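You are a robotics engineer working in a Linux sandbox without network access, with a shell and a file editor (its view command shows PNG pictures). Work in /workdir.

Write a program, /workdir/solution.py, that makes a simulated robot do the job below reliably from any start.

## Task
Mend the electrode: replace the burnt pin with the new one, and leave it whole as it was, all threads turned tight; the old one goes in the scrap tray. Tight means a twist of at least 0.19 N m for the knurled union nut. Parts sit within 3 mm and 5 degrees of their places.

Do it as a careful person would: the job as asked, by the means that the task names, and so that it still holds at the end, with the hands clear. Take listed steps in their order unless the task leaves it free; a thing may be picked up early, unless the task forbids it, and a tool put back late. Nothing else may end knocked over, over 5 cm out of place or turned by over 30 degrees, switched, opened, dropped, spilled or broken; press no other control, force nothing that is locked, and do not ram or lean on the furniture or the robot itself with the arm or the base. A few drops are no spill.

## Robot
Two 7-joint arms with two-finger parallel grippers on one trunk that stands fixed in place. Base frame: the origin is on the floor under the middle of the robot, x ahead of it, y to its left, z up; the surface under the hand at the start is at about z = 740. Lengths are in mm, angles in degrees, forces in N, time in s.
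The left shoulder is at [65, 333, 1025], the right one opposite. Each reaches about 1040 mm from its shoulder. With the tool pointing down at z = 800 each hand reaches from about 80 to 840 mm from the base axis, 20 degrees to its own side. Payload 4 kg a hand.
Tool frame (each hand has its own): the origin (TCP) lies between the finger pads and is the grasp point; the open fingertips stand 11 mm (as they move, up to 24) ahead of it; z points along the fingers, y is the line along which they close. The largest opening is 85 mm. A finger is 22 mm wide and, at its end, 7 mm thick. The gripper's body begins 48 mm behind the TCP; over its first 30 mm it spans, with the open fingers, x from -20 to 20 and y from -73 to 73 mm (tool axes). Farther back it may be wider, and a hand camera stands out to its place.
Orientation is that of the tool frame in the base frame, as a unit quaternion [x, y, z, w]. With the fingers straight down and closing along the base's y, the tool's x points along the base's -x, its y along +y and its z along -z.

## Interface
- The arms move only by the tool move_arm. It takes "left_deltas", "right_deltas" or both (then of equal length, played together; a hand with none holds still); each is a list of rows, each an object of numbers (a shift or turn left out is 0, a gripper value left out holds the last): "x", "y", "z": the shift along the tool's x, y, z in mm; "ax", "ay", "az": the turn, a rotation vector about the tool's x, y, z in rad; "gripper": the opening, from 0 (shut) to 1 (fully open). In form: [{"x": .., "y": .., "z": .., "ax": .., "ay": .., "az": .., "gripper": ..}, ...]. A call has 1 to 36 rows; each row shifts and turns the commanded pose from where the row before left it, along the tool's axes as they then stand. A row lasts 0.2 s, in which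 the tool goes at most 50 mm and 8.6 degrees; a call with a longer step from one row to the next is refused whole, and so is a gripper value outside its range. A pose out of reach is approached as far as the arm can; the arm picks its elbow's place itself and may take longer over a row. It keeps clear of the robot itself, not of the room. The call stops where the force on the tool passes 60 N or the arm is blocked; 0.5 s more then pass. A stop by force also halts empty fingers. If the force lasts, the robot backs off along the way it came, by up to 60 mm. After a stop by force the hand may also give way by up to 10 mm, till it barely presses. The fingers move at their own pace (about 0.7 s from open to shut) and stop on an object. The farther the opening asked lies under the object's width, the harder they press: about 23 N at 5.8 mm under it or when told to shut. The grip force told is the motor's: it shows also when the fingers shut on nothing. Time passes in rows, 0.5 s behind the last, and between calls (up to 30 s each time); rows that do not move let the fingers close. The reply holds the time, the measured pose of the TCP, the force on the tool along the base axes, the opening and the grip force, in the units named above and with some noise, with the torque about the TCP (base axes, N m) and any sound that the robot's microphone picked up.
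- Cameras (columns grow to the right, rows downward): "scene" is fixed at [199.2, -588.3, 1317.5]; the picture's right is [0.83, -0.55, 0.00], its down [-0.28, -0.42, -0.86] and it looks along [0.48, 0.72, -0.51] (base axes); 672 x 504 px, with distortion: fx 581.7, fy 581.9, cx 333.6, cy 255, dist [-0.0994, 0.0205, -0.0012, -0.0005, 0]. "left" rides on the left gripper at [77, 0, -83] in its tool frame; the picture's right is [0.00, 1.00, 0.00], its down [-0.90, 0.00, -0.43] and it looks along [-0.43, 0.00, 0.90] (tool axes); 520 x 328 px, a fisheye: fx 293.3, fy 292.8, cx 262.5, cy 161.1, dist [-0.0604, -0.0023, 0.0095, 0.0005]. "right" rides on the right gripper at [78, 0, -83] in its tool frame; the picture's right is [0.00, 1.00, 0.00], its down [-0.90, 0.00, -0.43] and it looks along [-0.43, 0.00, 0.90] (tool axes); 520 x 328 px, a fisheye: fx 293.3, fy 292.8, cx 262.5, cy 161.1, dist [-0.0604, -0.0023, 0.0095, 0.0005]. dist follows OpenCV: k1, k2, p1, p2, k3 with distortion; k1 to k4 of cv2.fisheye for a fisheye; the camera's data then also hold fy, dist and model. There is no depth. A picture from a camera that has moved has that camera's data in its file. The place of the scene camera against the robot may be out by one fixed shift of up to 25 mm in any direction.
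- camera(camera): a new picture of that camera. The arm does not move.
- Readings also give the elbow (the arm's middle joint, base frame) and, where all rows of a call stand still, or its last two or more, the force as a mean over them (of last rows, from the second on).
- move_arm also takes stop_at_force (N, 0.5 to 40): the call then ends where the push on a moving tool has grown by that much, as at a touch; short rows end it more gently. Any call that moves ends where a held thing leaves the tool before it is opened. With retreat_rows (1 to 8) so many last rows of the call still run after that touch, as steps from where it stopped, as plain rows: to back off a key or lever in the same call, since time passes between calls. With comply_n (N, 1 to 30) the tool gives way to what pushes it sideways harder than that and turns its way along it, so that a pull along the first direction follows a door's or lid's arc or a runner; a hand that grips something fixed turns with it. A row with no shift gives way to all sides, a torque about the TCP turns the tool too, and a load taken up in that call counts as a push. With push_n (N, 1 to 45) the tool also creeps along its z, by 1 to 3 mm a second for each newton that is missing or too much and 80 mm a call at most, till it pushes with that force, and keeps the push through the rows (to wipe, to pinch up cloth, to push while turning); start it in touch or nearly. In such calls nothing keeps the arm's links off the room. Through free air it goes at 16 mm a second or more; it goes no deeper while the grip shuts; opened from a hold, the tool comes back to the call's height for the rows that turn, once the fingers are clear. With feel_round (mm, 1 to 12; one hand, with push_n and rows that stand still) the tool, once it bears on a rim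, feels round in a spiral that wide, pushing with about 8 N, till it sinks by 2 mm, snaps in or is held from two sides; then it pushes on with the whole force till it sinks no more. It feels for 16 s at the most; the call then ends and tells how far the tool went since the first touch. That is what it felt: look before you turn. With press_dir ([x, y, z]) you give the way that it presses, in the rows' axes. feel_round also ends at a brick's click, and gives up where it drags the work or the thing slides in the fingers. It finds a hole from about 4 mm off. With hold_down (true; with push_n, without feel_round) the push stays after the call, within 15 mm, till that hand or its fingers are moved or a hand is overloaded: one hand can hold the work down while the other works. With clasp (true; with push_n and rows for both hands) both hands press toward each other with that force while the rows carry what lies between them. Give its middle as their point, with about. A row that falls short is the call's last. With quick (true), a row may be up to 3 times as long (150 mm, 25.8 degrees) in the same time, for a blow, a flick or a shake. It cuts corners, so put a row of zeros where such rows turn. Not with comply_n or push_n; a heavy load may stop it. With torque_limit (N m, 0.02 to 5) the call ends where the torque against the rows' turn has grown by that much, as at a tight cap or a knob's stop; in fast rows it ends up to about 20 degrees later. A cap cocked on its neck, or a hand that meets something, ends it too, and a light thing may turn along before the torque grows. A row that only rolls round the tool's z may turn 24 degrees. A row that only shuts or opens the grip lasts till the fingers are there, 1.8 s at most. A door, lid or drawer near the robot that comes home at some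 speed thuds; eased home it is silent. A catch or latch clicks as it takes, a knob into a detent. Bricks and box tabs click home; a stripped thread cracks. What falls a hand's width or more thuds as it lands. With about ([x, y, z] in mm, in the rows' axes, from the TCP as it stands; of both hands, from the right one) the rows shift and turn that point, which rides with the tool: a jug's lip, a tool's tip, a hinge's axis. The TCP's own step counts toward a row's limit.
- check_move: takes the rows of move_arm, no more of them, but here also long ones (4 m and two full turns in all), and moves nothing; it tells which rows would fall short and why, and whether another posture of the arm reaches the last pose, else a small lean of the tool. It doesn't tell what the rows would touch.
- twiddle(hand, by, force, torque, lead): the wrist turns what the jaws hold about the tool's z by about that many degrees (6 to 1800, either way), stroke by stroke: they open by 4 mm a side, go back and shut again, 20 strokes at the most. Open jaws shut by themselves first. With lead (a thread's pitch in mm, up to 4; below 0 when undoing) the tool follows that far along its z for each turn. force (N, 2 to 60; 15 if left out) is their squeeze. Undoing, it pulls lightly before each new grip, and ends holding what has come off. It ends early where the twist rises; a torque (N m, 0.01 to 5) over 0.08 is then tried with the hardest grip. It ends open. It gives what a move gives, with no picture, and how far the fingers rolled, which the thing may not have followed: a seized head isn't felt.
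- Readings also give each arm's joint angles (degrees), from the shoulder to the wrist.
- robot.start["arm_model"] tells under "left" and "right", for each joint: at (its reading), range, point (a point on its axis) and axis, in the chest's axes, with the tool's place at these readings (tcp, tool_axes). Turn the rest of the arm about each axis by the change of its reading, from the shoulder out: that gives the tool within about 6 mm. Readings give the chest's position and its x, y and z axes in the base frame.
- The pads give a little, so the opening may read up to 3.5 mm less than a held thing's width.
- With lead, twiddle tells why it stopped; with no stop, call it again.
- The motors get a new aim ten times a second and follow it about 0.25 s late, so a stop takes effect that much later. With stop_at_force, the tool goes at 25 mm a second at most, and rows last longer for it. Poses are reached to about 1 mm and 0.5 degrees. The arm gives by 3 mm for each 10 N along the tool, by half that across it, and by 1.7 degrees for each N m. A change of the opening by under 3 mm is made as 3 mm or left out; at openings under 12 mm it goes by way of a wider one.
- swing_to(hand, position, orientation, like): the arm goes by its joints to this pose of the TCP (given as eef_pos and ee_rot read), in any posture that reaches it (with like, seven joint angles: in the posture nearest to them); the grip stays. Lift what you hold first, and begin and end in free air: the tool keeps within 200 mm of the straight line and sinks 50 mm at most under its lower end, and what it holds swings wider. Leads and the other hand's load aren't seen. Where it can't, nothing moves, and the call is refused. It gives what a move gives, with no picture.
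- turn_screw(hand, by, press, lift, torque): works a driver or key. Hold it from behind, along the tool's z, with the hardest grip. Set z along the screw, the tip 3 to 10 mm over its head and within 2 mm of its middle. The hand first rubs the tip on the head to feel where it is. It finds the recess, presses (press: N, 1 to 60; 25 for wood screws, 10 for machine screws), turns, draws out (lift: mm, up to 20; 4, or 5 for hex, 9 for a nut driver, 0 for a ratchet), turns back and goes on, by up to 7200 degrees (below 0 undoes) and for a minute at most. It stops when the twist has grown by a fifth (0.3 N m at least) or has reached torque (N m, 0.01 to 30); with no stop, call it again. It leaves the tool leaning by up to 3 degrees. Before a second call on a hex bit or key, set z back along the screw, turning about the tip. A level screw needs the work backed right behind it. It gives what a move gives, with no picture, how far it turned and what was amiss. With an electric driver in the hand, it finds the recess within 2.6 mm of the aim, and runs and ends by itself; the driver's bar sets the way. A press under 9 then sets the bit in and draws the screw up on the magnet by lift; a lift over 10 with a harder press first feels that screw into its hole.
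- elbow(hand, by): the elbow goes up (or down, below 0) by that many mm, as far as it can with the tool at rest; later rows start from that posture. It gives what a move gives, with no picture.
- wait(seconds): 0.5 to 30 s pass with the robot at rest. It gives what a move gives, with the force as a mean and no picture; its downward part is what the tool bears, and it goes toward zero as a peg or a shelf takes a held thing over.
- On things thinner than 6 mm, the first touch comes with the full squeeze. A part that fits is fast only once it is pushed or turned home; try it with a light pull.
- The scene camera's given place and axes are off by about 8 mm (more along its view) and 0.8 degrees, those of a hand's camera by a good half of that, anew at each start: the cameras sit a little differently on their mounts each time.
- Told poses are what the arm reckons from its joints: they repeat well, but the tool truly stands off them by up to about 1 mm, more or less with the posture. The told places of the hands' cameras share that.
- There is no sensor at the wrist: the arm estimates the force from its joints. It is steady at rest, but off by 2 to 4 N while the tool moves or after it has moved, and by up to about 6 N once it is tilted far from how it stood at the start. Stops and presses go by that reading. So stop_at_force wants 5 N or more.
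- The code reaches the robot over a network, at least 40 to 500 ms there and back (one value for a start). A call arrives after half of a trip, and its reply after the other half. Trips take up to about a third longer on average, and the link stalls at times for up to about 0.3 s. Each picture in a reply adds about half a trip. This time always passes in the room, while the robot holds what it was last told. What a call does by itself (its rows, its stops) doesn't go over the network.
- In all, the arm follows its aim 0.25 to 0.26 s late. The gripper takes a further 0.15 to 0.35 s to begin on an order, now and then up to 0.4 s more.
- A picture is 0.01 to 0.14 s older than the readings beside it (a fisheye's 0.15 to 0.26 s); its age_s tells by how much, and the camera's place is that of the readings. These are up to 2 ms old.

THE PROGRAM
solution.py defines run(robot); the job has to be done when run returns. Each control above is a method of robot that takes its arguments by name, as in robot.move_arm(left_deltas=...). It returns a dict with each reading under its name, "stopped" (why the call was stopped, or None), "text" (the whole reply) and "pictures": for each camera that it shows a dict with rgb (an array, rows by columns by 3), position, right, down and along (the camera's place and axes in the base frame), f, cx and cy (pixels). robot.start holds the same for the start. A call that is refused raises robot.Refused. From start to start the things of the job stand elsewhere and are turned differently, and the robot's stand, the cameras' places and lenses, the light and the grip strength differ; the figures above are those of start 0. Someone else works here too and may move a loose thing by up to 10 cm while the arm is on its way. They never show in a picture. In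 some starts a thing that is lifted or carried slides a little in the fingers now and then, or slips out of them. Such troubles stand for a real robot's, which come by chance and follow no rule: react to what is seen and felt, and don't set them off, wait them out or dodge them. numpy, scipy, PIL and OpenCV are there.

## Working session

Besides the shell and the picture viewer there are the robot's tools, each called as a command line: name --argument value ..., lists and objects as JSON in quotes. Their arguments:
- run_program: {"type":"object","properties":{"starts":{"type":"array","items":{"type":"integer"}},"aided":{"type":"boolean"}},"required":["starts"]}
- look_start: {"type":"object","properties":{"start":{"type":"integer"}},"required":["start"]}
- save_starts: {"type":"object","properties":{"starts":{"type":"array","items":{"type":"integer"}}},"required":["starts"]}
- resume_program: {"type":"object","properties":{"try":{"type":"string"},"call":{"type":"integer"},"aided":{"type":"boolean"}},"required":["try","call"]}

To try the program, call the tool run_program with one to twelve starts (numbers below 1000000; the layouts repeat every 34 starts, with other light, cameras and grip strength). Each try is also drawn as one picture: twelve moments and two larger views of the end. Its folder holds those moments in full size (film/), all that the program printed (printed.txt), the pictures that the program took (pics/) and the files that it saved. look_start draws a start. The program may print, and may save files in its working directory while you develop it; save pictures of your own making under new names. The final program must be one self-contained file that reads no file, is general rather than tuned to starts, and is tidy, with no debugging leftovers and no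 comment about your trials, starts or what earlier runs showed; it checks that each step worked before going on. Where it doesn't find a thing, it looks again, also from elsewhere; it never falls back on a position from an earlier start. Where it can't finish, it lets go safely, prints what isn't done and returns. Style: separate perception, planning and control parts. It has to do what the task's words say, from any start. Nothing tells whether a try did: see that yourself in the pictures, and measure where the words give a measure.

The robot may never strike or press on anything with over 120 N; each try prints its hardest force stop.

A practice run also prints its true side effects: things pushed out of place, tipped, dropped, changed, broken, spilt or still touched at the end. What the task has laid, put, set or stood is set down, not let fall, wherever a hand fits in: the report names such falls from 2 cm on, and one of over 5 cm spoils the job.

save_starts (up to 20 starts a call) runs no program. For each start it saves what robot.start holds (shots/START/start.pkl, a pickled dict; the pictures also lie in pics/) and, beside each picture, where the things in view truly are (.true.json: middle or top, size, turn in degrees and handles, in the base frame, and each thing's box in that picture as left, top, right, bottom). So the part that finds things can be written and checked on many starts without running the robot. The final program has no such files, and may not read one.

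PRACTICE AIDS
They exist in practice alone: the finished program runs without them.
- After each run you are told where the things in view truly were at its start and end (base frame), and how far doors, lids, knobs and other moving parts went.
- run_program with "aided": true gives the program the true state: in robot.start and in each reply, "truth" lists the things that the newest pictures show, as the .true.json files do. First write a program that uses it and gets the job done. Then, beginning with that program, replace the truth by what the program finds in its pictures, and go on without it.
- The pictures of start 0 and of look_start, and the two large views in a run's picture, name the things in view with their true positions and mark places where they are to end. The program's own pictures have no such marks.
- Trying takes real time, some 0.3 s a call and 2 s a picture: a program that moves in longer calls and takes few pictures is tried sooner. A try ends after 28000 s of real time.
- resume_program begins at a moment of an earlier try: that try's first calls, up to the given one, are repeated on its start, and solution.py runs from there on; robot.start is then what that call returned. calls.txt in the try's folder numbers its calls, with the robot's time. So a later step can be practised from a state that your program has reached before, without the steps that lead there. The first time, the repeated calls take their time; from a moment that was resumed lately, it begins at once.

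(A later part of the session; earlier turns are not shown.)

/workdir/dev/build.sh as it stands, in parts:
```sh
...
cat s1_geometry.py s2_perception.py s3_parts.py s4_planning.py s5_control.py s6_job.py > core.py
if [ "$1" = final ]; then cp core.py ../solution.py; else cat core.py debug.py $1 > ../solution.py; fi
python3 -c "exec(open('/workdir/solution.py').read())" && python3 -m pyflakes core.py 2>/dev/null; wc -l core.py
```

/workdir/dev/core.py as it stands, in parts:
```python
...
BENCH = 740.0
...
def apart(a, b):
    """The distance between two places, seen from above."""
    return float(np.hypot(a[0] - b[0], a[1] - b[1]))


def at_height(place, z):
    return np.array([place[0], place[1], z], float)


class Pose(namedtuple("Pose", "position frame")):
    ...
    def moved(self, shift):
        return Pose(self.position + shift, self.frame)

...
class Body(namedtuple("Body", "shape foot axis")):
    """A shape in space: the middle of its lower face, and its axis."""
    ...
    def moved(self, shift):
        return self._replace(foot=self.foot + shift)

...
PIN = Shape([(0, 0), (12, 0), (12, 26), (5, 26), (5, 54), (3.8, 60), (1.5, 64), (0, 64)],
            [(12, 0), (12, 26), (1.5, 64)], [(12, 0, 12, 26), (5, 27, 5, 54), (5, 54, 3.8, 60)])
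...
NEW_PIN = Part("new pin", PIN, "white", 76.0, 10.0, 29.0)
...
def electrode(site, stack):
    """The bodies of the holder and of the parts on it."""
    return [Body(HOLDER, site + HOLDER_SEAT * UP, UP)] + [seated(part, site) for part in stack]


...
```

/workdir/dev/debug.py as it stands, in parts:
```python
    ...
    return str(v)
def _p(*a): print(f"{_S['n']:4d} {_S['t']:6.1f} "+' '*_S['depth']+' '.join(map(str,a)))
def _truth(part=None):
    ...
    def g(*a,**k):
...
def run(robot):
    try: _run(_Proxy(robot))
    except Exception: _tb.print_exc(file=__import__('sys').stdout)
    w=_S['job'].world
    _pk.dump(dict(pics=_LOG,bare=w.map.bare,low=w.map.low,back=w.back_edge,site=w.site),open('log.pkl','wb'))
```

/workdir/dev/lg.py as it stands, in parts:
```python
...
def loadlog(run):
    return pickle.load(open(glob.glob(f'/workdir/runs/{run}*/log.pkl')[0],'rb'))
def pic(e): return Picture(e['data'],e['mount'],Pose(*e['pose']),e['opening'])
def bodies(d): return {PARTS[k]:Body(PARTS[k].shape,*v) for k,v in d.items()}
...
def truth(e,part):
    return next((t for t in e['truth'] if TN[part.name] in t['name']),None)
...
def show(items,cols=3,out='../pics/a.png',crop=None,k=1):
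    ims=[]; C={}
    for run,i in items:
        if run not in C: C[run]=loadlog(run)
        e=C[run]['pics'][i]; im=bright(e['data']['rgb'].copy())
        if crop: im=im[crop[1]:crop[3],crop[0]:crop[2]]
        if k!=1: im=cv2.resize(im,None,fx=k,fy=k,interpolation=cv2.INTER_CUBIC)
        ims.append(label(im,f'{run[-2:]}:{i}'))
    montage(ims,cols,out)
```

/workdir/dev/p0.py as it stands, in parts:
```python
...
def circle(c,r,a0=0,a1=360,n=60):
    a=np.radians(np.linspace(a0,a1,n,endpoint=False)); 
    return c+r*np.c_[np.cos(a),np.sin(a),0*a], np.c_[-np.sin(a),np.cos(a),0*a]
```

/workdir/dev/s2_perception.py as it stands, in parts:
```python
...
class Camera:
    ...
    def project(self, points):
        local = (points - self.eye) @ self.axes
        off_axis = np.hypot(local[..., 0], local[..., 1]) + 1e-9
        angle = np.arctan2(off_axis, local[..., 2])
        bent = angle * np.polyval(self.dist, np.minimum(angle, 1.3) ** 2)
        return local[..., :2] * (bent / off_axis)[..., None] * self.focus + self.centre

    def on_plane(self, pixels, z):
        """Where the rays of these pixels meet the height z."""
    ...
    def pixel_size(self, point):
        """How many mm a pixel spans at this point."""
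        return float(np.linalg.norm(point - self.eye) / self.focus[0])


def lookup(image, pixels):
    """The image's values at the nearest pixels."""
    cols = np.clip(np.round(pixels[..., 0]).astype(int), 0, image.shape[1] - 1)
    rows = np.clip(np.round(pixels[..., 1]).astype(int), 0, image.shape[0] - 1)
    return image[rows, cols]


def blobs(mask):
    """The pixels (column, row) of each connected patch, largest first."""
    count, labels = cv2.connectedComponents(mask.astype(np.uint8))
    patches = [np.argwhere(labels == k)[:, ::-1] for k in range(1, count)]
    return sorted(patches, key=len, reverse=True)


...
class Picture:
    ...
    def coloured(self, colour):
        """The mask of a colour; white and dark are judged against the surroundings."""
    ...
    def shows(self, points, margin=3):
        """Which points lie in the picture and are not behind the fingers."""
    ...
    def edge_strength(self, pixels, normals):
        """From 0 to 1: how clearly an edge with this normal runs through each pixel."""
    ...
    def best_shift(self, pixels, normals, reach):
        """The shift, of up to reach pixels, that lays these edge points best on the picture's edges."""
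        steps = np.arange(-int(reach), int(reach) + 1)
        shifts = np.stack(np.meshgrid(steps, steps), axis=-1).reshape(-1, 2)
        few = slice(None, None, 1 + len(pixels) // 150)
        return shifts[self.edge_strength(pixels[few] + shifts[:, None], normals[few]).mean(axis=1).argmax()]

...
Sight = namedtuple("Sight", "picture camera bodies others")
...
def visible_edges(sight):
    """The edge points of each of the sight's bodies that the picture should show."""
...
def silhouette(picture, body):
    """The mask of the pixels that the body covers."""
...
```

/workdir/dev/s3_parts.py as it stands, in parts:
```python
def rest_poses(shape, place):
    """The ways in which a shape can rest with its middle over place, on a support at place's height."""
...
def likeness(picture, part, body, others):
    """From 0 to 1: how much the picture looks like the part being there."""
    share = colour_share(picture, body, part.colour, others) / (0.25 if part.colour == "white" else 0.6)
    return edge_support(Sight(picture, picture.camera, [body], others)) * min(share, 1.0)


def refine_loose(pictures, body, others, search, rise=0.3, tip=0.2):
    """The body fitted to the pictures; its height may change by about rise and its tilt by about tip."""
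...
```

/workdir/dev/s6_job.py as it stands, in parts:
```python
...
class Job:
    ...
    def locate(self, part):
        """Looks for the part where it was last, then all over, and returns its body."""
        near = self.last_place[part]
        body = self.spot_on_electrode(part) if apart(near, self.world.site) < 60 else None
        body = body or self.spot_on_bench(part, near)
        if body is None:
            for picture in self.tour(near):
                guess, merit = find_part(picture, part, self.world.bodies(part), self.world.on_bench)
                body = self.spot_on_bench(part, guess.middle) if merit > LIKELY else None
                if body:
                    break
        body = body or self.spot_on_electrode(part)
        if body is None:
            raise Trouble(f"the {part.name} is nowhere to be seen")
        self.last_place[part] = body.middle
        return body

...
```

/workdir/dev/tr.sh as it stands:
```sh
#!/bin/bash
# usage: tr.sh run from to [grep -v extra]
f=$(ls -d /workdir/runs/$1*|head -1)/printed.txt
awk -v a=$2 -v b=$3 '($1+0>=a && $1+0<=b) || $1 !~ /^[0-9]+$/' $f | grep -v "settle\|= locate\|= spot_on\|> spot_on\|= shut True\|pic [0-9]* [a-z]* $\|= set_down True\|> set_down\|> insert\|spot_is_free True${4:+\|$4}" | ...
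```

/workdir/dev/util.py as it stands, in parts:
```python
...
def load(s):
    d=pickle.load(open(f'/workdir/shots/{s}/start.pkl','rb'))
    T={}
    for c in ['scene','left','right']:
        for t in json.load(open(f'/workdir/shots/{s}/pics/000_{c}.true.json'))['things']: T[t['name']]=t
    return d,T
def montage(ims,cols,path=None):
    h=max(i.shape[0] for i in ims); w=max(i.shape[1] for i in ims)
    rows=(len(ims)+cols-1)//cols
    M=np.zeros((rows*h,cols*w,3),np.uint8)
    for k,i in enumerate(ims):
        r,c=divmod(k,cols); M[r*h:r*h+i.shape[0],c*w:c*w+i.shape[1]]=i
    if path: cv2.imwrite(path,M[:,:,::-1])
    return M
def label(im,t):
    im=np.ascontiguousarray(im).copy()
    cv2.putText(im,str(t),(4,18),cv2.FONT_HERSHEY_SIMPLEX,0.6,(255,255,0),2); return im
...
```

```bash
cd /workdir/dev; cat t7.py; python3 - <<'E'
import re
s=open('debug.py').read()
s=s.replace("""def _p(*a): print(f"{_S['n']:4d} {_S['t']:6.1f} "+' '*_S['depth']+' '.join(map(str,a)))""",
"""_TR=[]
def _p(*a): _TR.append(f"{_S['n']:4d} {_S['t']:6.1f} "+' '*_S['depth']+' '.join(map(str,a)))
_print=print
def print(*a): _p('PRINT',*a); _S.setdefault('said',[]).append(f"{_S['n']}:"+' '.join(map(str,a)))""")
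s=s.replace("""    except Exception: _tb.print_exc(file=__import__('sys').stdout)
""","""    except Exception: _p(_tb.format_exc()); _print('CRASH',_tb.format_exc()[-300:])
    open('trace.txt','w').write('\\n'.join(_TR)+'\\n'); _print(' '.join(_S.get('said',[])).replace('Trying again: ','')[-420:])
""")
open('debug.py','w').write(s)
s=open('lg.py').read()
s=s.replace("glob.glob(f'/workdir/runs/{run}*/log.pkl')[0]","glob.glob(f'/workdir/runs/{run}/log.pkl')[0]").replace("f'{run[-2:]}:{i}'","f'{run.split(\"start\")[1]}:{i}'")
open('lg.py','w').write(s)
E
sed -i 's#^f=.*#f=/workdir/runs/$1/trace.txt; [ -f $f ] || f=/workdir/runs/$1/printed.txt#' tr.sh; ls ../runs/011_start2; python3 t7.py 011 | head -80
```

```text
from lg import *
import sys
for run in sorted(glob.glob('/workdir/runs/'+sys.argv[1]+'*')):
    L=loadlog(run.split('/')[-1]) if False else pickle.load(open(run+'/log.pkl','rb')); out=[]; last=None
    for i,e in enumerate(L['pics']):
        if e['held']:
            part=PARTS[e['held'][0]]; t=truth(e,part); pose=Pose(*e['pose']); h=held(e).out_of(pose)
            if t is None: out.append(f'{i}:{part.name[-6:]} none'); continue
            d=(np.array(t['centre'])-h.middle)@pose.frame
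            if np.linalg.norm(d)>2.5 or abs(t['tilt']-h.tilt)>3: out.append(f"{i}:{part.name[-6:]} {np.round(d).astype(int).tolist()} t{t['tilt']}")
    print(run.split('/')[-1],sum(1 for e in L['pics'] if e['held']),'; '.join(out[:8]))
calls.txt
film
film.png
log.pkl
pics
printed.txt
solution.py
011_start10 8 
011_start12 6 
011_start15 0 
011_start16 1 
011_start17 8 
011_start2 9 59:sleeve [1, 0, 7] t1
011_start22 5 26:nt pin [2, 0, -3] t1
011_start24 5 18:r head [-1, 0, 3] t1
011_start26 10 26:nt pin [-4, 0, 20] t1; 27:nt pin [-5, 2, 14] t3; 28:nt pin [-5, 2, 14] t4; 29:nt pin [-7, 1, 13] t4; 30:nt pin [-7, -2, 14] t3; 31:nt pin [-8, -1, 14] t4; 32:nt pin [-7, 2, 14] t4
011_start33 13 26:nt pin [1, 0, -3] t0; 33:ew pin [1, 1, 1] t12; 34:ew pin [0, 0, 1] t16; 35:ew pin [1, 0, 3] t17; 43:ew pin [1, 0, -3] t16; 53:r head [0, 0, 4] t0; 54:r head [1, 0, 3] t0
011_start4 5 
011_start8 0 
```

```bash
cd /workdir/dev; ./tr.sh 011_start33 118 215 "electrode_shift\|= reach" | cut -c1-200 | head -70
```

```text
 119 234.0 = creep True p=[639.9,-100.4,868.9] F=[-0.3,2.2,1.1] T=0.13 w=42.2 j7=19.6 
 121 240.5 = creep True p=[639.6,-99.6,917.7] F=[-1.4,1.1,-1.8] T=0.06 w=24.0 j7=21.5 
 121 240.5 > put right sleeve
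 124 244.1 pic 21 right held B(mid=[520.1,30.1,780.4] tilt=0.2 hd=95) in hand B(mid=[-0,0,20.8] tilt=179.9 hd=0)[('sleeve',[520,31,781],0,-94.0)]
 124 244.1 = find_in_hand (B(mid=[-2.4,-0.5,22.7] tilt=179.1 hd=4),0.61) 
 126 249.3 = creep True p=[520.9,31.3,768.6] F=[-0.5,1.1,0.5] T=0.17 w=24.0 j7=-7.5 
 128 252.0 > locate sleeve
 131 254.2 = find_part (B(mid=[520.8,30.4,747] tilt=0.0 hd=68),0.65) [('sleeve',[521,31,747],0,-94.0)]
 134 259.2 = confirm_loose (B(mid=[520.8,30.5,747] tilt=0.0 hd=96),0.65) [('sleeve',[521,31,747],0,-94.0)]
 134 259.2 > locate burnt pin
 137 263.0 = find_on_electrode (B(mid=[639.4,-100.3,846.5] tilt=0.0 hd=-136),0.59) [('nt pin',[640,-100,848],0,-90.0)]
 137 263.0 > spot_tray
 140 266.9 = find_tray ([660.06,-410.43,740],104.07) 
 140 266.9 = plan_carry Carry(right O(low=[639.4,-100.3,868.3] side=2 lean=-0) -> ([660.06,-410.43,744],0,770.00)) 
 140 266.9 > pick right burnt pin
 145 278.1 = creep True p=[639.8,-99.8,867.5] F=[-3.4,0.8,2.9] T=0.27 w=33.6 j7=-34.5 
 147 284.1 = creep True p=[639.5,-99.8,917.4] F=[-0.1,-0.5,-1.2] T=0.09 w=9.9 j7=-33.3 
 147 284.1 > put right burnt pin
 150 287.7 pic 26 right held B(mid=[659.7,-409.9,815.5] tilt=0.3 hd=54) in hand B(mid=[-0.5,0,21.3] tilt=180.0 hd=180)[('nt pin',[661,-410,818],0,-79.0)]
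 150 287.7 = find_in_hand (B(mid=[-1.1,-0,20.5] tilt=179.4 hd=0),0.69) 
 152 293.3 = creep True p=[661.6,-410.3,795.8] F=[-1.1,0.6,2.9] T=0.11 w=9.9 j7=0.5 
 154 296.2 > locate burnt pin
 157 298.1 = find_part (B(mid=[660.4,-410.5,772] tilt=0.0 hd=69),0.74) [('nt pin',[662,-410,776],0,-79.0)]
 160 304.5 = confirm_loose (B(mid=[661.7,-410,775.7] tilt=0.0 hd=34),0.70) [('nt pin',[662,-410,776],0,-79.0)]
 160 304.5 > locate new pin
 163 309.8 = find_part (B(mid=[705.3,20.9,772] tilt=0.0 hd=29),0.69) [('ew pin',[706,22,772],0,-76.0)]
 166 314.5 = confirm_loose (B(mid=[705.1,21.1,772] tilt=0.0 hd=114),0.65) [('ew pin',[706,22,772],0,-76.0)]
 166 314.5 = plan_carry Carry(right O(low=[703.2,16.3,795.5] side=69 lean=-12) -> ([639.35,-100.19,815.45],0,829.45)) 
 166 314.5 > pick right new pin
 171 323.5 = creep True p=[703.5,16.3,795.1] F=[-1.2,0.4,-1] T=0.23 w=34.6 j7=27.6 
 173 329.9 = creep True p=[703.1,16.9,844.6] F=[-0.9,0.4,-0.8] T=0.16 w=9.9 j7=27.9 
 173 329.9 > put right new pin
 176 332.8 pic 32 right held B(mid=[639.1,-100,877.6] tilt=0.1 hd=117) in hand B(mid=[0.4,0,23.8] tilt=167.7 hd=0)[('ew pin',[639,-100,877],0,-83.0)]
 176 332.8 = find_in_hand (B(mid=[-0.1,0,23.5] tilt=180.0 hd=-75),0.63) 
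 178 337.1 | move_arm stopped in row 8 (right hand): the force on the tool changed by as much as was asked; the commanded pose now lies on the row's line,as far along as the tool got
 178 337.1 = creep False p=[639.9,-100.4,885] F=[0.5,0.5,2.9] T=0.12 w=9.9 j7=18.0 
 179 343.9 | move_arm the right tool went since the first touch: [2.1,4.2,-6.4] stopped in row 3 (right hand): it sank and bears again,or is held from two sides; the commanded pose is now the measured
 179 343.9 = feel_in None p=[641.9,-95.8,878.6] F=[-0.9,1.3,0.4] T=0.25 w=9.9 j7=18.4 
 180 345.4 | move_arm stopped in row 3 (right hand): the force on the tool changed by as much as was asked; the commanded pose now lies on the row's line,as far along as the tool got
 180 345.4 = creep False p=[641.9,-95.7,878.6] F=[-0.9,1.1,-0.1] T=0.25 w=9.9 j7=18.4 
 181 348.1 = creep True p=[642,-95.5,900.7] F=[-1.5,1.3,-0.8] T=0.12 w=9.9 j7=19.4 
 182 348.1 pic 33 right held B(mid=[642.1,-95.4,877.2] tilt=0.5 hd=-125) in hand B(mid=[-0.1,0,23.5] tilt=180.0 hd=-75)[('ew pin',[643,-95,876],12,-82.0)]
 182 348.1 = find_in_hand (B(mid=[0.6,-0.1,23.4] tilt=176.2 hd=179),0.61) 
 184 352.6 | move_arm stopped in row 9 (right hand): the force on the tool changed by as much as was asked; the commanded pose now lies on the row's line,as far along as the tool got
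 184 352.6 = creep False p=[640.4,-99.1,885] F=[0.6,-0.3,-0.7] T=0.13 w=9.9 j7=19.3 
 185 362.8 | move_arm the right tool went since the first touch: [2.9,6.9,-5.6] stopped in row 3 (right hand): it sank and bears again,or is held from two sides; the commanded pose is now the measured
 185 362.8 = feel_in None p=[643.4,-92.2,879.5] F=[-1.6,0.5,0.1] T=0.06 w=9.9 j7=20.0 
 186 364.4 | move_arm stopped in row 3 (right hand): the force on the tool changed by as much as was asked; the commanded pose now lies on the row's line,as far along as the tool got
 186 364.4 = creep False p=[643.3,-92.2,879.5] F=[-1.5,0.6,-0.2] T=0.06 w=9.9 j7=20.0 
 187 367.0 = creep True p=[643.2,-92.1,900.9] F=[-1,0.7,0.1] T=0.15 w=9.9 j7=21.0 
 188 367.0 pic 34 right held B(mid=[643,-93,877.5] tilt=0.8 hd=159) in hand B(mid=[0.6,-0.1,23.4] tilt=176.2 hd=179)[('ew pin',[643,-93,877],16,-81.0)]
 188 367.0 = find_in_hand (B(mid=[0.9,-0.3,22.5] tilt=172.5 hd=179),0.62) 
 190 371.3 | move_arm stopped in row 9 (right hand): the force on the tool changed by as much as was asked; the commanded pose now lies on the row's line,as far along as the tool got
 190 371.3 = creep False p=[640.9,-98,885.2] F=[-0.7,0.4,0.7] T=0.14 w=9.9 j7=21.2 
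 191 388.8 | move_arm the right tool went since the first touch: [-2.6,-5.9,1.3]
 191 388.8 = feel_in None p=[637.9,-103.9,886.7] F=[1,3.8,8] T=0.10 w=9.9 j7=22.3 
 192 390.3 | move_arm stopped in row 4 (right hand): the force on the tool changed by as much as was asked; the commanded pose now lies on the row's line,as far along as the tool got
 192 390.3 = creep False p=[637.6,-104,886.8] F=[-1.6,0.3,1.5] T=-0.02 w=9.9 j7=22.4 
 193 392.3 = creep True p=[638.1,-104.6,899.2] F=[1,0.1,-1.1] T=0.09 w=9.9 j7=23.0 
 193 392.3 = insert False [('ew pin',[643,-93,877],16,-81.0)]
 196 395.5 pic 35 right held B(mid=[600.1,29.6,805.9] tilt=0.3 hd=-64) in hand B(mid=[0.9,-0.3,22.5] tilt=172.5 hd=179)[('ew pin',[600,30,803],17,-90.0)]
 196 395.5 = find_in_hand (B(mid=[-4.4,-0.3,23.7] tilt=160.0 hd=0),0.47) 
 198 401.4 | move_arm stopped in row 13 (right hand): the force on the tool changed by as much as was asked; the commanded pose now lies on the row's line,as far along as the tool got
 198 401.4 = creep False p=[598.3,27.1,796.5] F=[-0.6,0,0.8] T=0.37 w=9.6 j7=-12.7 
 200 404.3 > locate new pin
 203 406.4 = find_part (B(mid=[607,39,772] tilt=0.0 hd=150),0.59) [('ew pin',[607,40,772],0,-92.0)]
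 206 412.3 = confirm_loose (B(mid=[607,39.1,772] tilt=0.0 hd=28),0.54) [('ew pin',[607,40,772],0,-92.0)]
 206 412.3 = plan_carry Carry(right O(low=[607,39.1,793.8] side=14 lean=-0) -> ([639.35,-100.19,815.45],0,829.45)) 
 206 412.3 > pick right new pin
 211 422.6 = creep True p=[606.5,39.4,792.8] F=[-0.3,2.1,-0.1] T=0.11 w=33.6 j7=-33.4 
```

```bash
cd /workdir/dev; python3 -c "
from lg import *
show([('011_start33',32),('011_start33',33),('011_start33',34),('011_start22',32),('011_start26',26),('011_start10',32),('011_start2',59),('011_start24',18),('011_start24',19)],3,crop=(100,40,420,328),k=1.5)
"
```

```text
(no output)
```

View /workdir/pics/a.png

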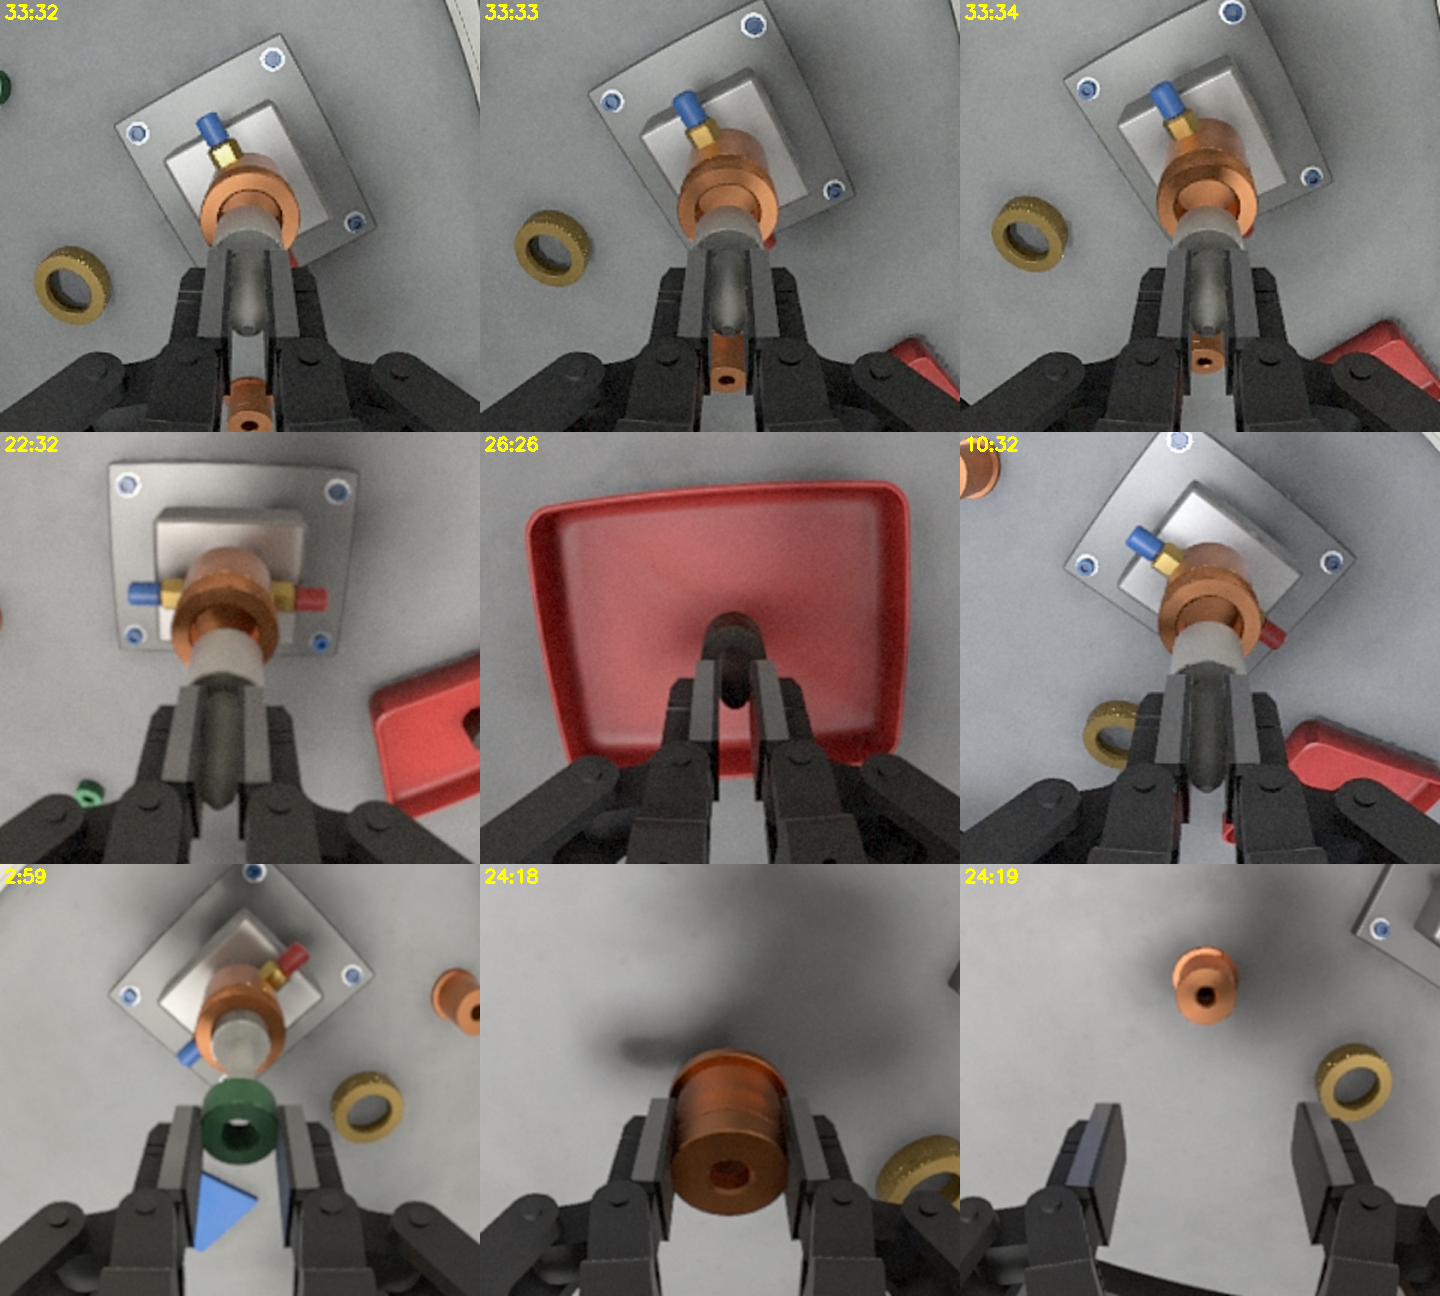

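```bash
cd /workdir/dev; ./tr.sh 011_start24 196 260 "electrode_shift\|= reach\|find_part\|confirm" | cut -c1-190 | head -32; echo; ./tr.sh 011_start22 172 192 "electrode_shift\|= reach\|find_part\|confirm" | cut -c1-190 | head -20; grep -h "slipped\|left the tool" ../runs/009_start0/printed.txt ../runs/011_*/printed.txt | grep -v "Trying\|! p\|! i\|! set" | cut -c1-200
```

```text
Trying again: a part slipped out of the fingers.
 196 376.7 = creep True p=[640.6,0.5,870.4] F=[-0.7,0.1,2.2] T=-0.03 w=9.9 j7=18.5 
 196 376.7 = insert True [('ew pin',[640,-1,879],0,108.0)]
 198 379.4 > locate new pin
 203 388.7 = find_on_electrode (B(mid=[640.7,-0.2,847.2] tilt=0.2 hd=-72),0.13) [('ew pin',[640,0,848],0,108.0)]
 227 426.1 ! plan_carry Trouble no hand can take the new pin from where it is
Stopped,because no hand can take the new pin from where it is. Not done: set the new pin in the holder; put the sleeve back; put the copper head back; do the union nut up tight.
 227 426.1 > withdraw

 173 288.8 = creep True p=[544.4,6.7,842.3] F=[0.9,-1.3,-1.1] T=0.03 w=10.0 j7=33.4 
 173 288.8 > put right new pin
 176 291.3 pic 32 right held B(mid=[638.8,-100.9,875.8] tilt=0.2 hd=89) in hand B(mid=[-0.4,0,21.3] tilt=180.0 hd=0)[('ew pin',[639,-100,876],0,-73.0)]
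 176 291.3 = find_in_hand (B(mid=[-0.5,-0.1,21.3] tilt=180.0 hd=25),0.61) 
 178 295.6 | move_arm stopped in row 12 (right hand): the force on the tool changed by as much as was asked; the commanded pose now lies on the row's line,as far along as the tool got
 178 295.6 = creep False p=[640.1,-99.7,869] F=[-0.1,-1.1,1.3] T=-0.00 w=10.0 j7=9.5 
 178 295.6 = insert True [('ew pin',[639,-100,876],0,-73.0)]
 180 297.9 > locate new pin
 183 299.1 = find_on_electrode (B(mid=[639.1,-100.1,846.7] tilt=0.2 hd=86),0.25) [('ew pin',[640,-100,848],0,-73.0)]
Stopped,because no hand can take the new pin from where it is. Not done: set the new pin in the holder; put the sleeve back; put the copper head back; do the union nut up tight.
 264  440.1    | move_arm heard: thud stopped in row 5 (left hand): the held thing left the tool; the commanded pose is now the measured one
 264  440.1  ! reach Mishap a part slipped out of the fingers
 320  507.5    | move_arm stopped in row 8 (left hand): the held thing left the tool; the commanded pose is now the measured one
 320  507.5  ! reach Mishap a part slipped out of the fingers
 336  541.8    | move_arm stopped in row 13 (left hand): the held thing left the tool; the commanded pose is now the measured one
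 336  541.8  ! creep Mishap a part slipped out of the fingers
 102  213.4    | move_arm stopped in row 12 (right hand): the held thing left the tool; the commanded pose is now the measured one
 102  213.4  ! creep Mishap a part slipped out of the fingers
 213  428.2    | move_arm stopped in row 16 (right hand): the held thing left the tool; the commanded pose is now the measured one
 213  428.2  ! creep Mishap a part slipped out of the fingers
 320  665.8    | move_arm heard: thud stopped in row 8 (right hand): the held thing left the tool; the commanded pose is now the measured one
 320  665.8  ! reach Mishap a part slipped out of the fingers
 340  697.1    | move_arm stopped in row 4 (right hand): the held thing left the tool; the commanded pose is now the measured one
 340  697.1  ! reach Mishap a part slipped out of the fingers
```

```bash
cd /workdir/dev; ./tr.sh 011_start24 96 125 "electrode_shift\|= reach" | cut -c1-190 | head -24; python3 -c "
from lg import *
for r in ('011_start24','011_start22'):
    L=loadlog(r)
    print([(i,e['n'],e['tag'][8:]) for i,e in enumerate(L['pics']) if 'electrode' in e['tag']])
"
```

```text
 100 208.5 = creep True p=[640.5,-0.2,863.7] F=[0.5,0.3,-1.2] T=0.00 w=49.9 j7=-27.8 
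 102 213.4 | move_arm stopped in row 12 (right hand): the held thing left the tool; the commanded pose is now the measured one
 102 213.4 ! creep Mishap a part slipped out of the fingers
 102 213.4 ! pick Mishap a part slipped out of the fingers
Trying again: a part slipped out of the fingers.
 102 213.4 > recover right copper head
 103 216.8 = creep True p=[640.7,0.7,930] F=[1.5,0.2,-3.3] T=-0.12 w=9.7 j7=-26.5 
 103 216.8 > locate copper head
 106 218.3 = find_on_electrode (B(mid=[641.1,0.2,845.7] tilt=0.2 hd=3),0.42) [('r head',[640,0,900],0,-96.0)]
 106 218.3 = plan_carry Carry(right O(low=[641.1,0.2,861.5] side=10 lean=-0) -> ([520,130,740],0,760.00)) 
 106 218.3 > pick right copper head
 111 228.0 = creep True p=[640.5,0.2,860.9] F=[0,0.9,0.5] T=0.03 w=49.9 j7=-28.0 
 113 234.7 = creep True p=[641,0.3,918.4] F=[-0.3,0.3,-1.8] T=-0.17 w=31.2 j7=-26.6 
 113 234.7 > put right copper head
 116 238.2 pic 18 right held B(mid=[520.3,130.3,792.4] tilt=0.1 hd=172) in hand B(mid=[0.5,0,15.6] tilt=179.8 hd=-0)[('r head',[519,130,789],1,-80.0)]
 116 238.2 = find_in_hand (B(mid=[-1.4,0.1,20] tilt=178.3 hd=-180),0.70) 
 118 243.5 = creep True p=[521.9,131.3,776.9] F=[1,0.4,-0.6] T=-0.02 w=30.8 j7=-30.1 
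 120 246.4 > locate copper head
 123 248.4 = find_part (B(mid=[520.8,130.4,758] tilt=0.0 hd=34),0.67) [('r head',[520,131,758],0,-80.0)]
Stopped,because no hand can take the new pin from where it is. Not done: set the new pin in the holder; put the sleeve back; put the copper head back; do the union nut up tight.
[(12, 43, 'electrode:union nut'), (16, 95, 'electrode:copper head'), (17, 106, 'electrode:copper head'), (21, 129, 'electrode:sleeve'), (25, 152, 'electrode:burnt pin'), (34, 203, 'electrode:new pin')]
[(12, 43, 'electrode:union nut'), (16, 91, 'electrode:copper head'), (20, 114, 'electrode:sleeve'), (24, 137, 'electrode:burnt pin'), (33, 183, 'electrode:new pin')]
```

```bash
cd /workdir/dev; cat > t8.py <<'E'
from lg import *
import os
ims=[]
for run in sorted(glob.glob('/workdir/runs/011*'))+['/workdir/runs/009_start0']:
    run=os.path.basename(run); L=loadlog(run)
    for i,e in enumerate(L['pics']):
        if e['tag'] in('spot_on_electrode:new pin','spot_on_electrode:sleeve') and len(ims)<24 and (e['tag'][-1]=='n' or run[-2:] in ('12','26','10')):
            p=pic(e); c=p.camera.project(e['site']+[0,0,100]).astype(int)
            im=e['data']['rgb'][max(c[1]-60,0):c[1]+60,c[0]-60:c[0]+60]
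            ims.append(label(cv2.resize(im,None,fx=2,fy=2,interpolation=cv2.INTER_CUBIC),run.split('start')[1]+':'+str(i)))
montage(ims,6,'../pics/a.png')
E
python3 t8.py
```

```text
(no output)
```

View /workdir/pics/a.png

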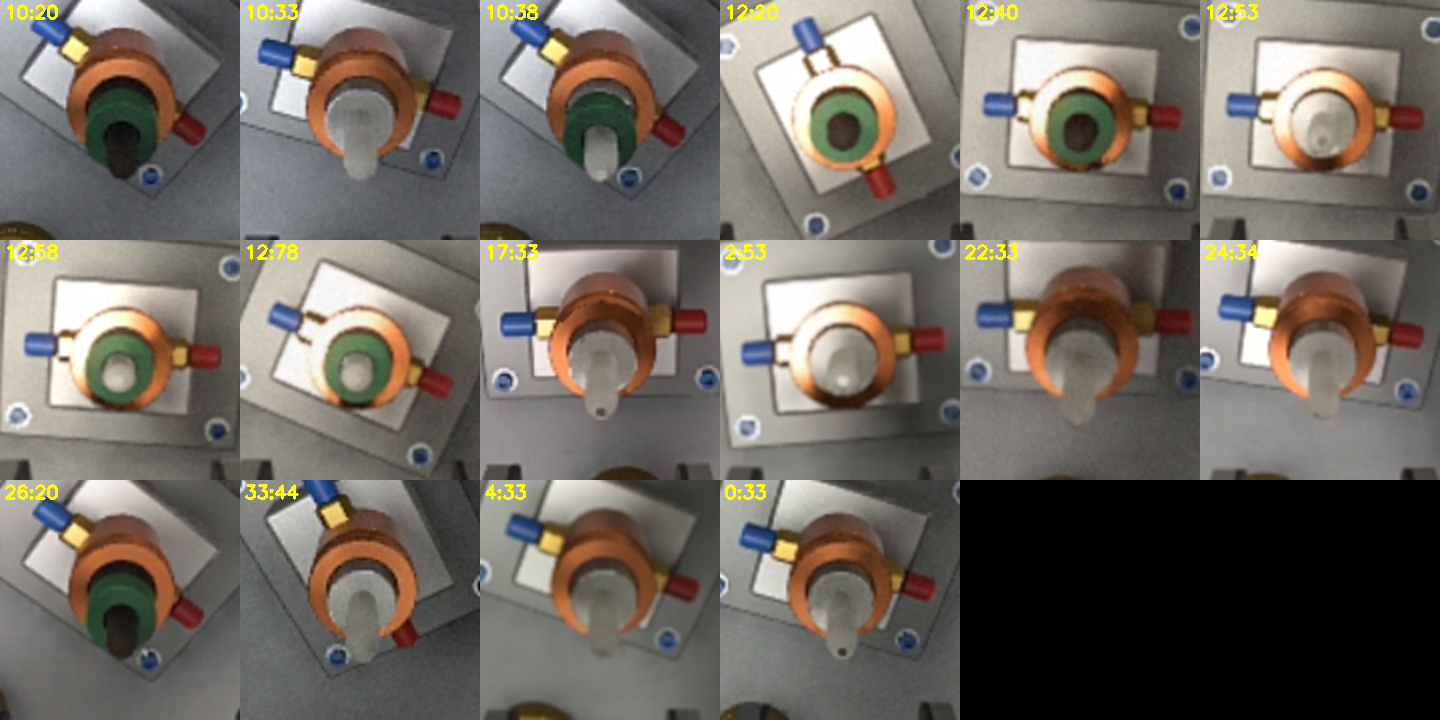

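```bash
cd /workdir/dev; nproc; free -g | head -2; cat > t9.py <<'E'
# collect true and false candidates of the white pin with features
import os; os.environ['OMP_NUM_THREADS']='1'; os.environ['OPENBLAS_NUM_THREADS']='1'
from lg import *
from multiprocessing import Pool
cv2.setNumThreads(1)
def cands(picture, part, others):
    camera, shape = picture.camera, part.shape
    mask = picture.coloured(part.colour)
    for other in others: mask &= ~silhouette(picture, other)
    mask = cv2.morphologyEx(mask.astype(np.uint8), cv2.MORPH_CLOSE, np.ones((3, 3), np.uint8))
    for patch in blobs(mask)[:40]:
        place = camera.on_plane(patch.mean(axis=0), BENCH + shape.height / 2)
        pixel = camera.pixel_size(place)
        extent = 2 * np.linalg.norm(patch - patch.mean(axis=0), axis=1).max() * pixel
        if not (len(patch) * pixel ** 2 > shape.radius ** 2 and extent < 1.6 * np.hypot(2 * shape.radius, shape.height) and 300<place[0]<950 and abs(place[1])<700 and picture.shows(place)): continue
        guesses = []
        for body in rest_poses(shape, at_height(place, BENCH)):
            body = body.moved(camera.on_plane(patch.mean(axis=0), body.middle[2]) - body.middle)
            edges = visible_edges(Sight(picture, camera, [body], others))[0]
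            if len(edges.pixels) > 8:
                shift = picture.best_shift(edges.pixels, edges.normals, min(16 / pixel, 24))
                merit = picture.edge_strength(edges.pixels + shift, edges.normals).mean()
                middle = camera.on_plane(camera.project(body.middle) + shift, body.middle[2])
                guesses.append((merit + 0.05 * (body.tilt < 5), body.moved(middle - body.middle)))
        best=None
        for _, guess in sorted(guesses, key=lambda g: -g[0])[:4]:
            body = refine_loose([picture], guess, others, search=0)
            ov=silhouette(picture, body)[patch[:, 1], patch[:, 0]].mean()
            merit = likeness(picture, part, body, others) * ov
            if best is None or merit>best[0]: best=(merit,ov,body.foot,body.axis)
        if best: yield best
def job(run):
    L=loadlog(run); out=[]
    for i,e in enumerate(L['pics']):
        if e['held'] or e['site'] is None or not (e['tag'].startswith(('spot_on_bench','locate','spot_tray','spot_on_el'))): continue
        if 'new pin' not in e['tag'] and i%3: continue
        p=pic(e); others=electrode(e['site'],[])+[b for q,b in {**bodies(e['stack']),**bodies(e['loose'])}.items() if q is not NEW_PIN]
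        t=truth(e,NEW_PIN)
        for m,ov,f,a in cands(p,NEW_PIN,others):
            b=Body(PIN,f,a); d=None if t is None else np.linalg.norm(b.middle-t['centre'])
            out.append((run,i,m,ov,f,a,d))
    return out
if __name__=='__main__':
    runs=[os.path.basename(r) for r in sorted(glob.glob('/workdir/runs/011*'))]+['009_start0']
    with Pool(min(os.cpu_count(),8)) as P: R=sum(P.map(job,runs,1),[])
    pickle.dump(R,open('c9.pkl','wb')); print(len(R),sum(1 for r in R if r[-1] is not None and r[-1]<6))
E
time python3 t9.py
```

```text
2
               total        used        free      shared  buff/cache   available
Mem:               3           0           3           0           0           3
752 63
real	2m14.433s
user	4m11.582s
sys	0m1.705s
```

```bash
cd /workdir/dev; cat > t10.py <<'E'
from lg import *
R=pickle.load(open('c9.pkl','rb')); C={}
T=[r for r in R if r[-1] is not None and r[-1]<6]; F=[r for r in R if (r[-1] is None or r[-1]>40)]
print('true',np.round(np.percentile([r[2] for r in T],[0,5,10,25,50,100]),2)); print('false',np.round(sorted([r[2] for r in F])[::-1][:30],2))
print('near',[(r[0][9:],r[1],round(r[2],2),round(r[-1])) for r in R if r[-1] is not None and 6<=r[-1]<=40 and r[2]>0.2])
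ims=[]
for r in sorted(F,key=lambda r:-r[2])[:18]+sorted(T,key=lambda r:r[2])[:14]:
    if r[0] not in C: C[r[0]]=loadlog(r[0])
    e=C[r[0]]['pics'][r[1]]; p=pic(e); b=Body(PIN,r[4],r[5]); c=p.camera.project(b.middle).astype(int)
    im=cv2.resize(e['data']['rgb'],None,fx=2,fy=2,interpolation=cv2.INTER_CUBIC)
    for ed in visible_edges(Sight(p,p.camera,[b],[])):
        for x,y in ed.pixels: cv2.circle(im,(int(2*x+1),int(2*y+1)),0,(255,0,0),-1)
    im=np.pad(im,((100,100),(100,100),(0,0)))[2*c[1]+10:2*c[1]+190,2*c[0]+10:2*c[0]+190]
    ims.append(label(im,f'{r[0].split("start")[1]}:{r[1]} {r[2]:.2f}'))
montage(ims,8,'../pics/a.png')
E
python3 t10.py
```

```text
true [0.48 0.52 0.52 0.54 0.58 0.71]
false [0.63 0.58 0.57 0.56 0.54 0.53 0.52 0.52 0.51 0.51 0.51 0.51 0.5  0.5
 0.49 0.49 0.49 0.49 0.49 0.49 0.49 0.49 0.48 0.47 0.47 0.47 0.46 0.45
 0.45 0.45]
near [('12', 45, np.float64(0.51), 7), ('2', 10, np.float64(0.52), 8), ('2', 11, np.float64(0.57), 8), ('2', 12, np.float64(0.52), 13), ('2', 36, np.float64(0.5), 10), ('2', 49, np.float64(0.52), 9), ('2', 50, np.float64(0.57), 8)]
```

View /workdir/pics/a.png

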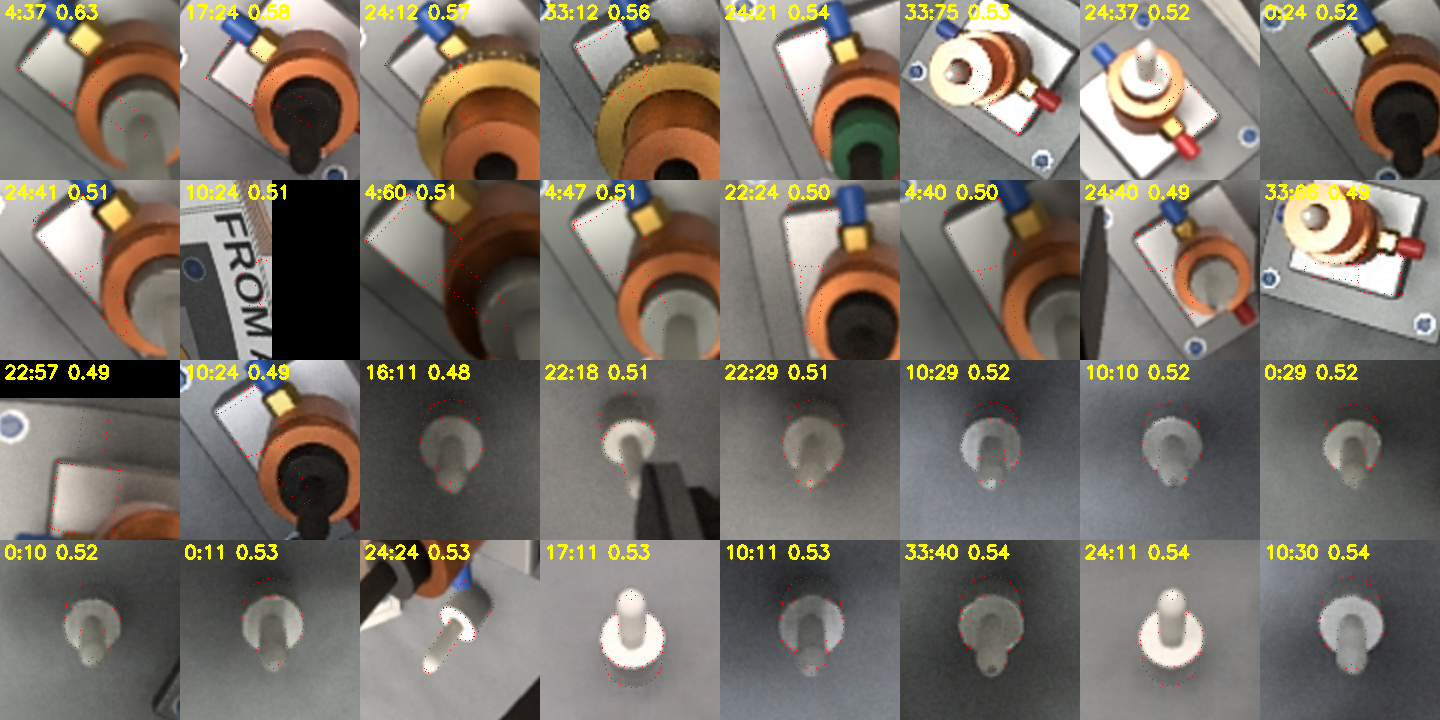

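```bash
cd /workdir/dev; cat > t11.py <<'E'
from lg import *
R=pickle.load(open('c9.pkl','rb')); C={}
R=[r for r in R if r[2]>0.25 and (r[-1] is None or r[-1]>40 or r[-1]<6)]
def crisp(picture,pixels,normals):
    steps=np.arange(-3.5,3.6,0.5)
    lines = pixels[:, None] + steps[:, None] * normals[:, None]
    sideways = (normals[:, ::-1] * [1, -1])[:, None]
    profile = np.mean([cv2.remap(picture.tone, (lines + k * sideways).astype(np.float32), None, cv2.INTER_LINEAR,
                                     borderMode=cv2.BORDER_REPLICATE) for k in (-2,-1, 0, 1,2)], axis=0)
    slope=np.linalg.norm(profile[:,4:]-profile[:,:-4],axis=-1)/2   # -2.5..2.5
    return slope[:,4:7].max(1), slope[:,[0,-1]]
out=[];last=None
for r in R:
    if r[0] not in C: C={r[0]:loadlog(r[0])}
    e=C[r[0]]['pics'][r[1]]
    if last!=r[:2]: p=pic(e); last=r[:2]
    b=Body(PIN,r[4],r[5]); others=electrode(e['site'],[])+[x for q,x in {**bodies(e['stack']),**bodies(e['loose'])}.items() if q is not NEW_PIN]
    ed=visible_edges(Sight(p,p.camera,[b],others))[0]; ed0=visible_edges(Sight(p,p.camera,[b],[]))[0]
    dx,dy=[np.stack([lookup(s,ed.pixels+k*ed.normals) for k in(-.6,0,.6)]) for s in p.slopes]; nx,ny=ed.normals[:,:1],ed.normals[:,1:]
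    ac=np.linalg.norm(dx*nx+dy*ny,axis=-1); al=np.linalg.norm(dx*ny-dy*nx,axis=-1); clear=np.maximum(ac-al,0).max(0)
    g,side=crisp(p,ed.pixels,ed.normals)
    vis=len(ed.pixels)/max(len(ed0.pixels),1)
    f=dict(old=r[2],vis=vis)
    for c in(0.06,0.03,0.015): f[f'clear{c}']=(clear/(clear+c)).sum()/(len(clear)+8)
    pk=np.maximum(g-side.mean(1),0)
    for c in(0.03,0.015,0.008): f[f'peak{c}']=(pk/(pk+c)).sum()/(len(clear)+8)
    for c in(0.02,0.012): f[f'peak2_{c}']=(pk**2/(pk**2+c*c)).sum()/(len(clear)+8)
    for c in(0.03,0.02): f[f'clear2_{c}']=(clear**2/(clear**2+c*c)).sum()/(len(clear)+8)
    m=np.minimum(pk*1.3,clear)
    for c in(0.02,0.012): f[f'both2_{c}']=(m**2/(m**2+c*c)).sum()/(len(clear)+8)
    out.append((r[-1] is not None and r[-1]<6,r[3],f,apart(b.middle,e['site'])))
for k in out[0][2]:
    t=[o[2][k] for o in out if o[0]]; f=[o[2][k] for o in out if not o[0]]; f2=[o[2][k]*o[2]['vis'] for o in out if not o[0]]
    print(f'{k:12s} true',np.round(np.percentile(t,[0,5,25,50]),2),'false',np.round(np.percentile(f,[50,90,97,100]),2),'xvis',np.round(np.percentile(f2,[50,90,97,100]),2))
print(len(out))
E
time python3 t11.py; python3 -c "
from util import *
d,T=load(0)
for k,t in T.items(): print(k,{a:b for a,b in t.items() if a in('size','centre','top','yaw')})
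print([ (i,[t['yaw'] for k,t in load(i)[1].items() if 'holder' in k or 'electrode' in k]) for i in range(34)])
"
```

```text
old          true [0.48 0.52 0.54 0.58] false [0.34 0.45 0.51 0.63] xvis [0.29 0.38 0.41 0.51]
vis          true [1. 1. 1. 1.] false [0.89 1.   1.   1.  ] xvis [0.79 1.   1.   1.  ]
clear0.06    true [0.48 0.52 0.55 0.59] false [0.41 0.5  0.54 0.63] xvis [0.35 0.44 0.48 0.56]
clear0.03    true [0.57 0.62 0.64 0.68] false [0.48 0.57 0.62 0.7 ] xvis [0.42 0.51 0.53 0.62]
clear0.015   true [0.64 0.69 0.71 0.74] false [0.54 0.63 0.66 0.75] xvis [0.48 0.56 0.59 0.66]
peak0.03     true [0.51 0.55 0.59 0.62] false [0.42 0.51 0.55 0.69] xvis [0.36 0.45 0.5  0.55]
peak0.015    true [0.54 0.6  0.65 0.68] false [0.48 0.57 0.6  0.75] xvis [0.41 0.51 0.56 0.6 ]
peak0.008    true [0.56 0.62 0.68 0.72] false [0.52 0.61 0.65 0.78] xvis [0.45 0.55 0.6  0.65]
peak2_0.02   true [0.57 0.63 0.67 0.72] false [0.49 0.59 0.63 0.79] xvis [0.41 0.52 0.58 0.62]
peak2_0.012  true [0.58 0.64 0.7  0.75] false [0.53 0.62 0.66 0.81] xvis [0.45 0.55 0.61 0.65]
clear2_0.03  true [0.62 0.67 0.7  0.75] false [0.52 0.62 0.66 0.77] xvis [0.46 0.55 0.58 0.67]
clear2_0.02  true [0.66 0.71 0.75 0.78] false [0.56 0.65 0.69 0.78] xvis [0.49 0.58 0.62 0.68]
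both2_0.02   true [0.57 0.64 0.67 0.71] false [0.44 0.55 0.58 0.76] xvis [0.38 0.47 0.52 0.59]
both2_0.012  true [0.58 0.65 0.7  0.73] false [0.47 0.57 0.59 0.78] xvis [0.4  0.5  0.54 0.61]
397
new pin {'centre': [616.0, 214.0, 772.0], 'size': [24.0, 24.0, 64.0], 'yaw': -110.0}
copper head {'centre': [640.0, 100.0, 848.0], 'size': [39.0, 39.0, 36.0], 'yaw': -90.0}
knurled union nut {'centre': [640.0, 100.0, 831.0], 'size': [52.0, 52.0, 18.0], 'yaw': -90.0}
burnt pin {'centre': [640.0, 100.0, 848.0], 'size': [24.0, 24.0, 64.0], 'yaw': -90.0}
tray {'top': [651.0, -235.0, 744.0], 'size': [154.0, 124.0], 'yaw': -89.0}
blue pad {'centre': [620.0, 400.0, 744.0], 'size': [90.0, 80.0, 8.0], 'yaw': -86.0}
[(0, []), (1, []), (2, []), (3, []), (4, []), (5, []), (6, []), (7, []), (8, []), (9, []), (10, []), (11, []), (12, []), (13, []), (14, []), (15, []), (16, []), (17, []), (18, []), (19, []), (20, []), (21, []), (22, []), (23, []), (24, []), (25, []), (26, []), (27, []), (28, []), (29, []), (30, []), (31, []), (32, []), (33, [])]
real	0m3.270s
user	0m3.062s
sys	0m0.214s
```

```bash
cd /workdir/dev; cat > t12.py <<'E'
from lg import *
print(sorted({load(i)[1]['copper head']['yaw'] for i in range(34)}))
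ims=[]
for run,i in (('011_start12',53),('011_start22',33),('011_start24',37)):
    e=loadlog(run)['pics'][i]; p=pic(e)
    for z in (10,42,52):
        g=np.arange(-80,80,0.4); X,Y=np.meshgrid(-g,-g,indexing='ij')
        P=np.stack([X,Y,np.full_like(X,z)],-1)+e['site']
        im=cv2.remap(e['data']['rgb'],p.camera.project(P).astype(np.float32),None,cv2.INTER_CUBIC)
        for k in range(0,400,25): im[k,::4]=(0,255,0) if k==200 else (255,255,0); im[::4,k]=(0,255,0) if k==200 else (255,255,0)
        ims.append(label(im,f'{run[9:]} z{z}'))
montage(ims,3,'../pics/a.png')
E
python3 t12.py
```

```text
[-90.0]
```

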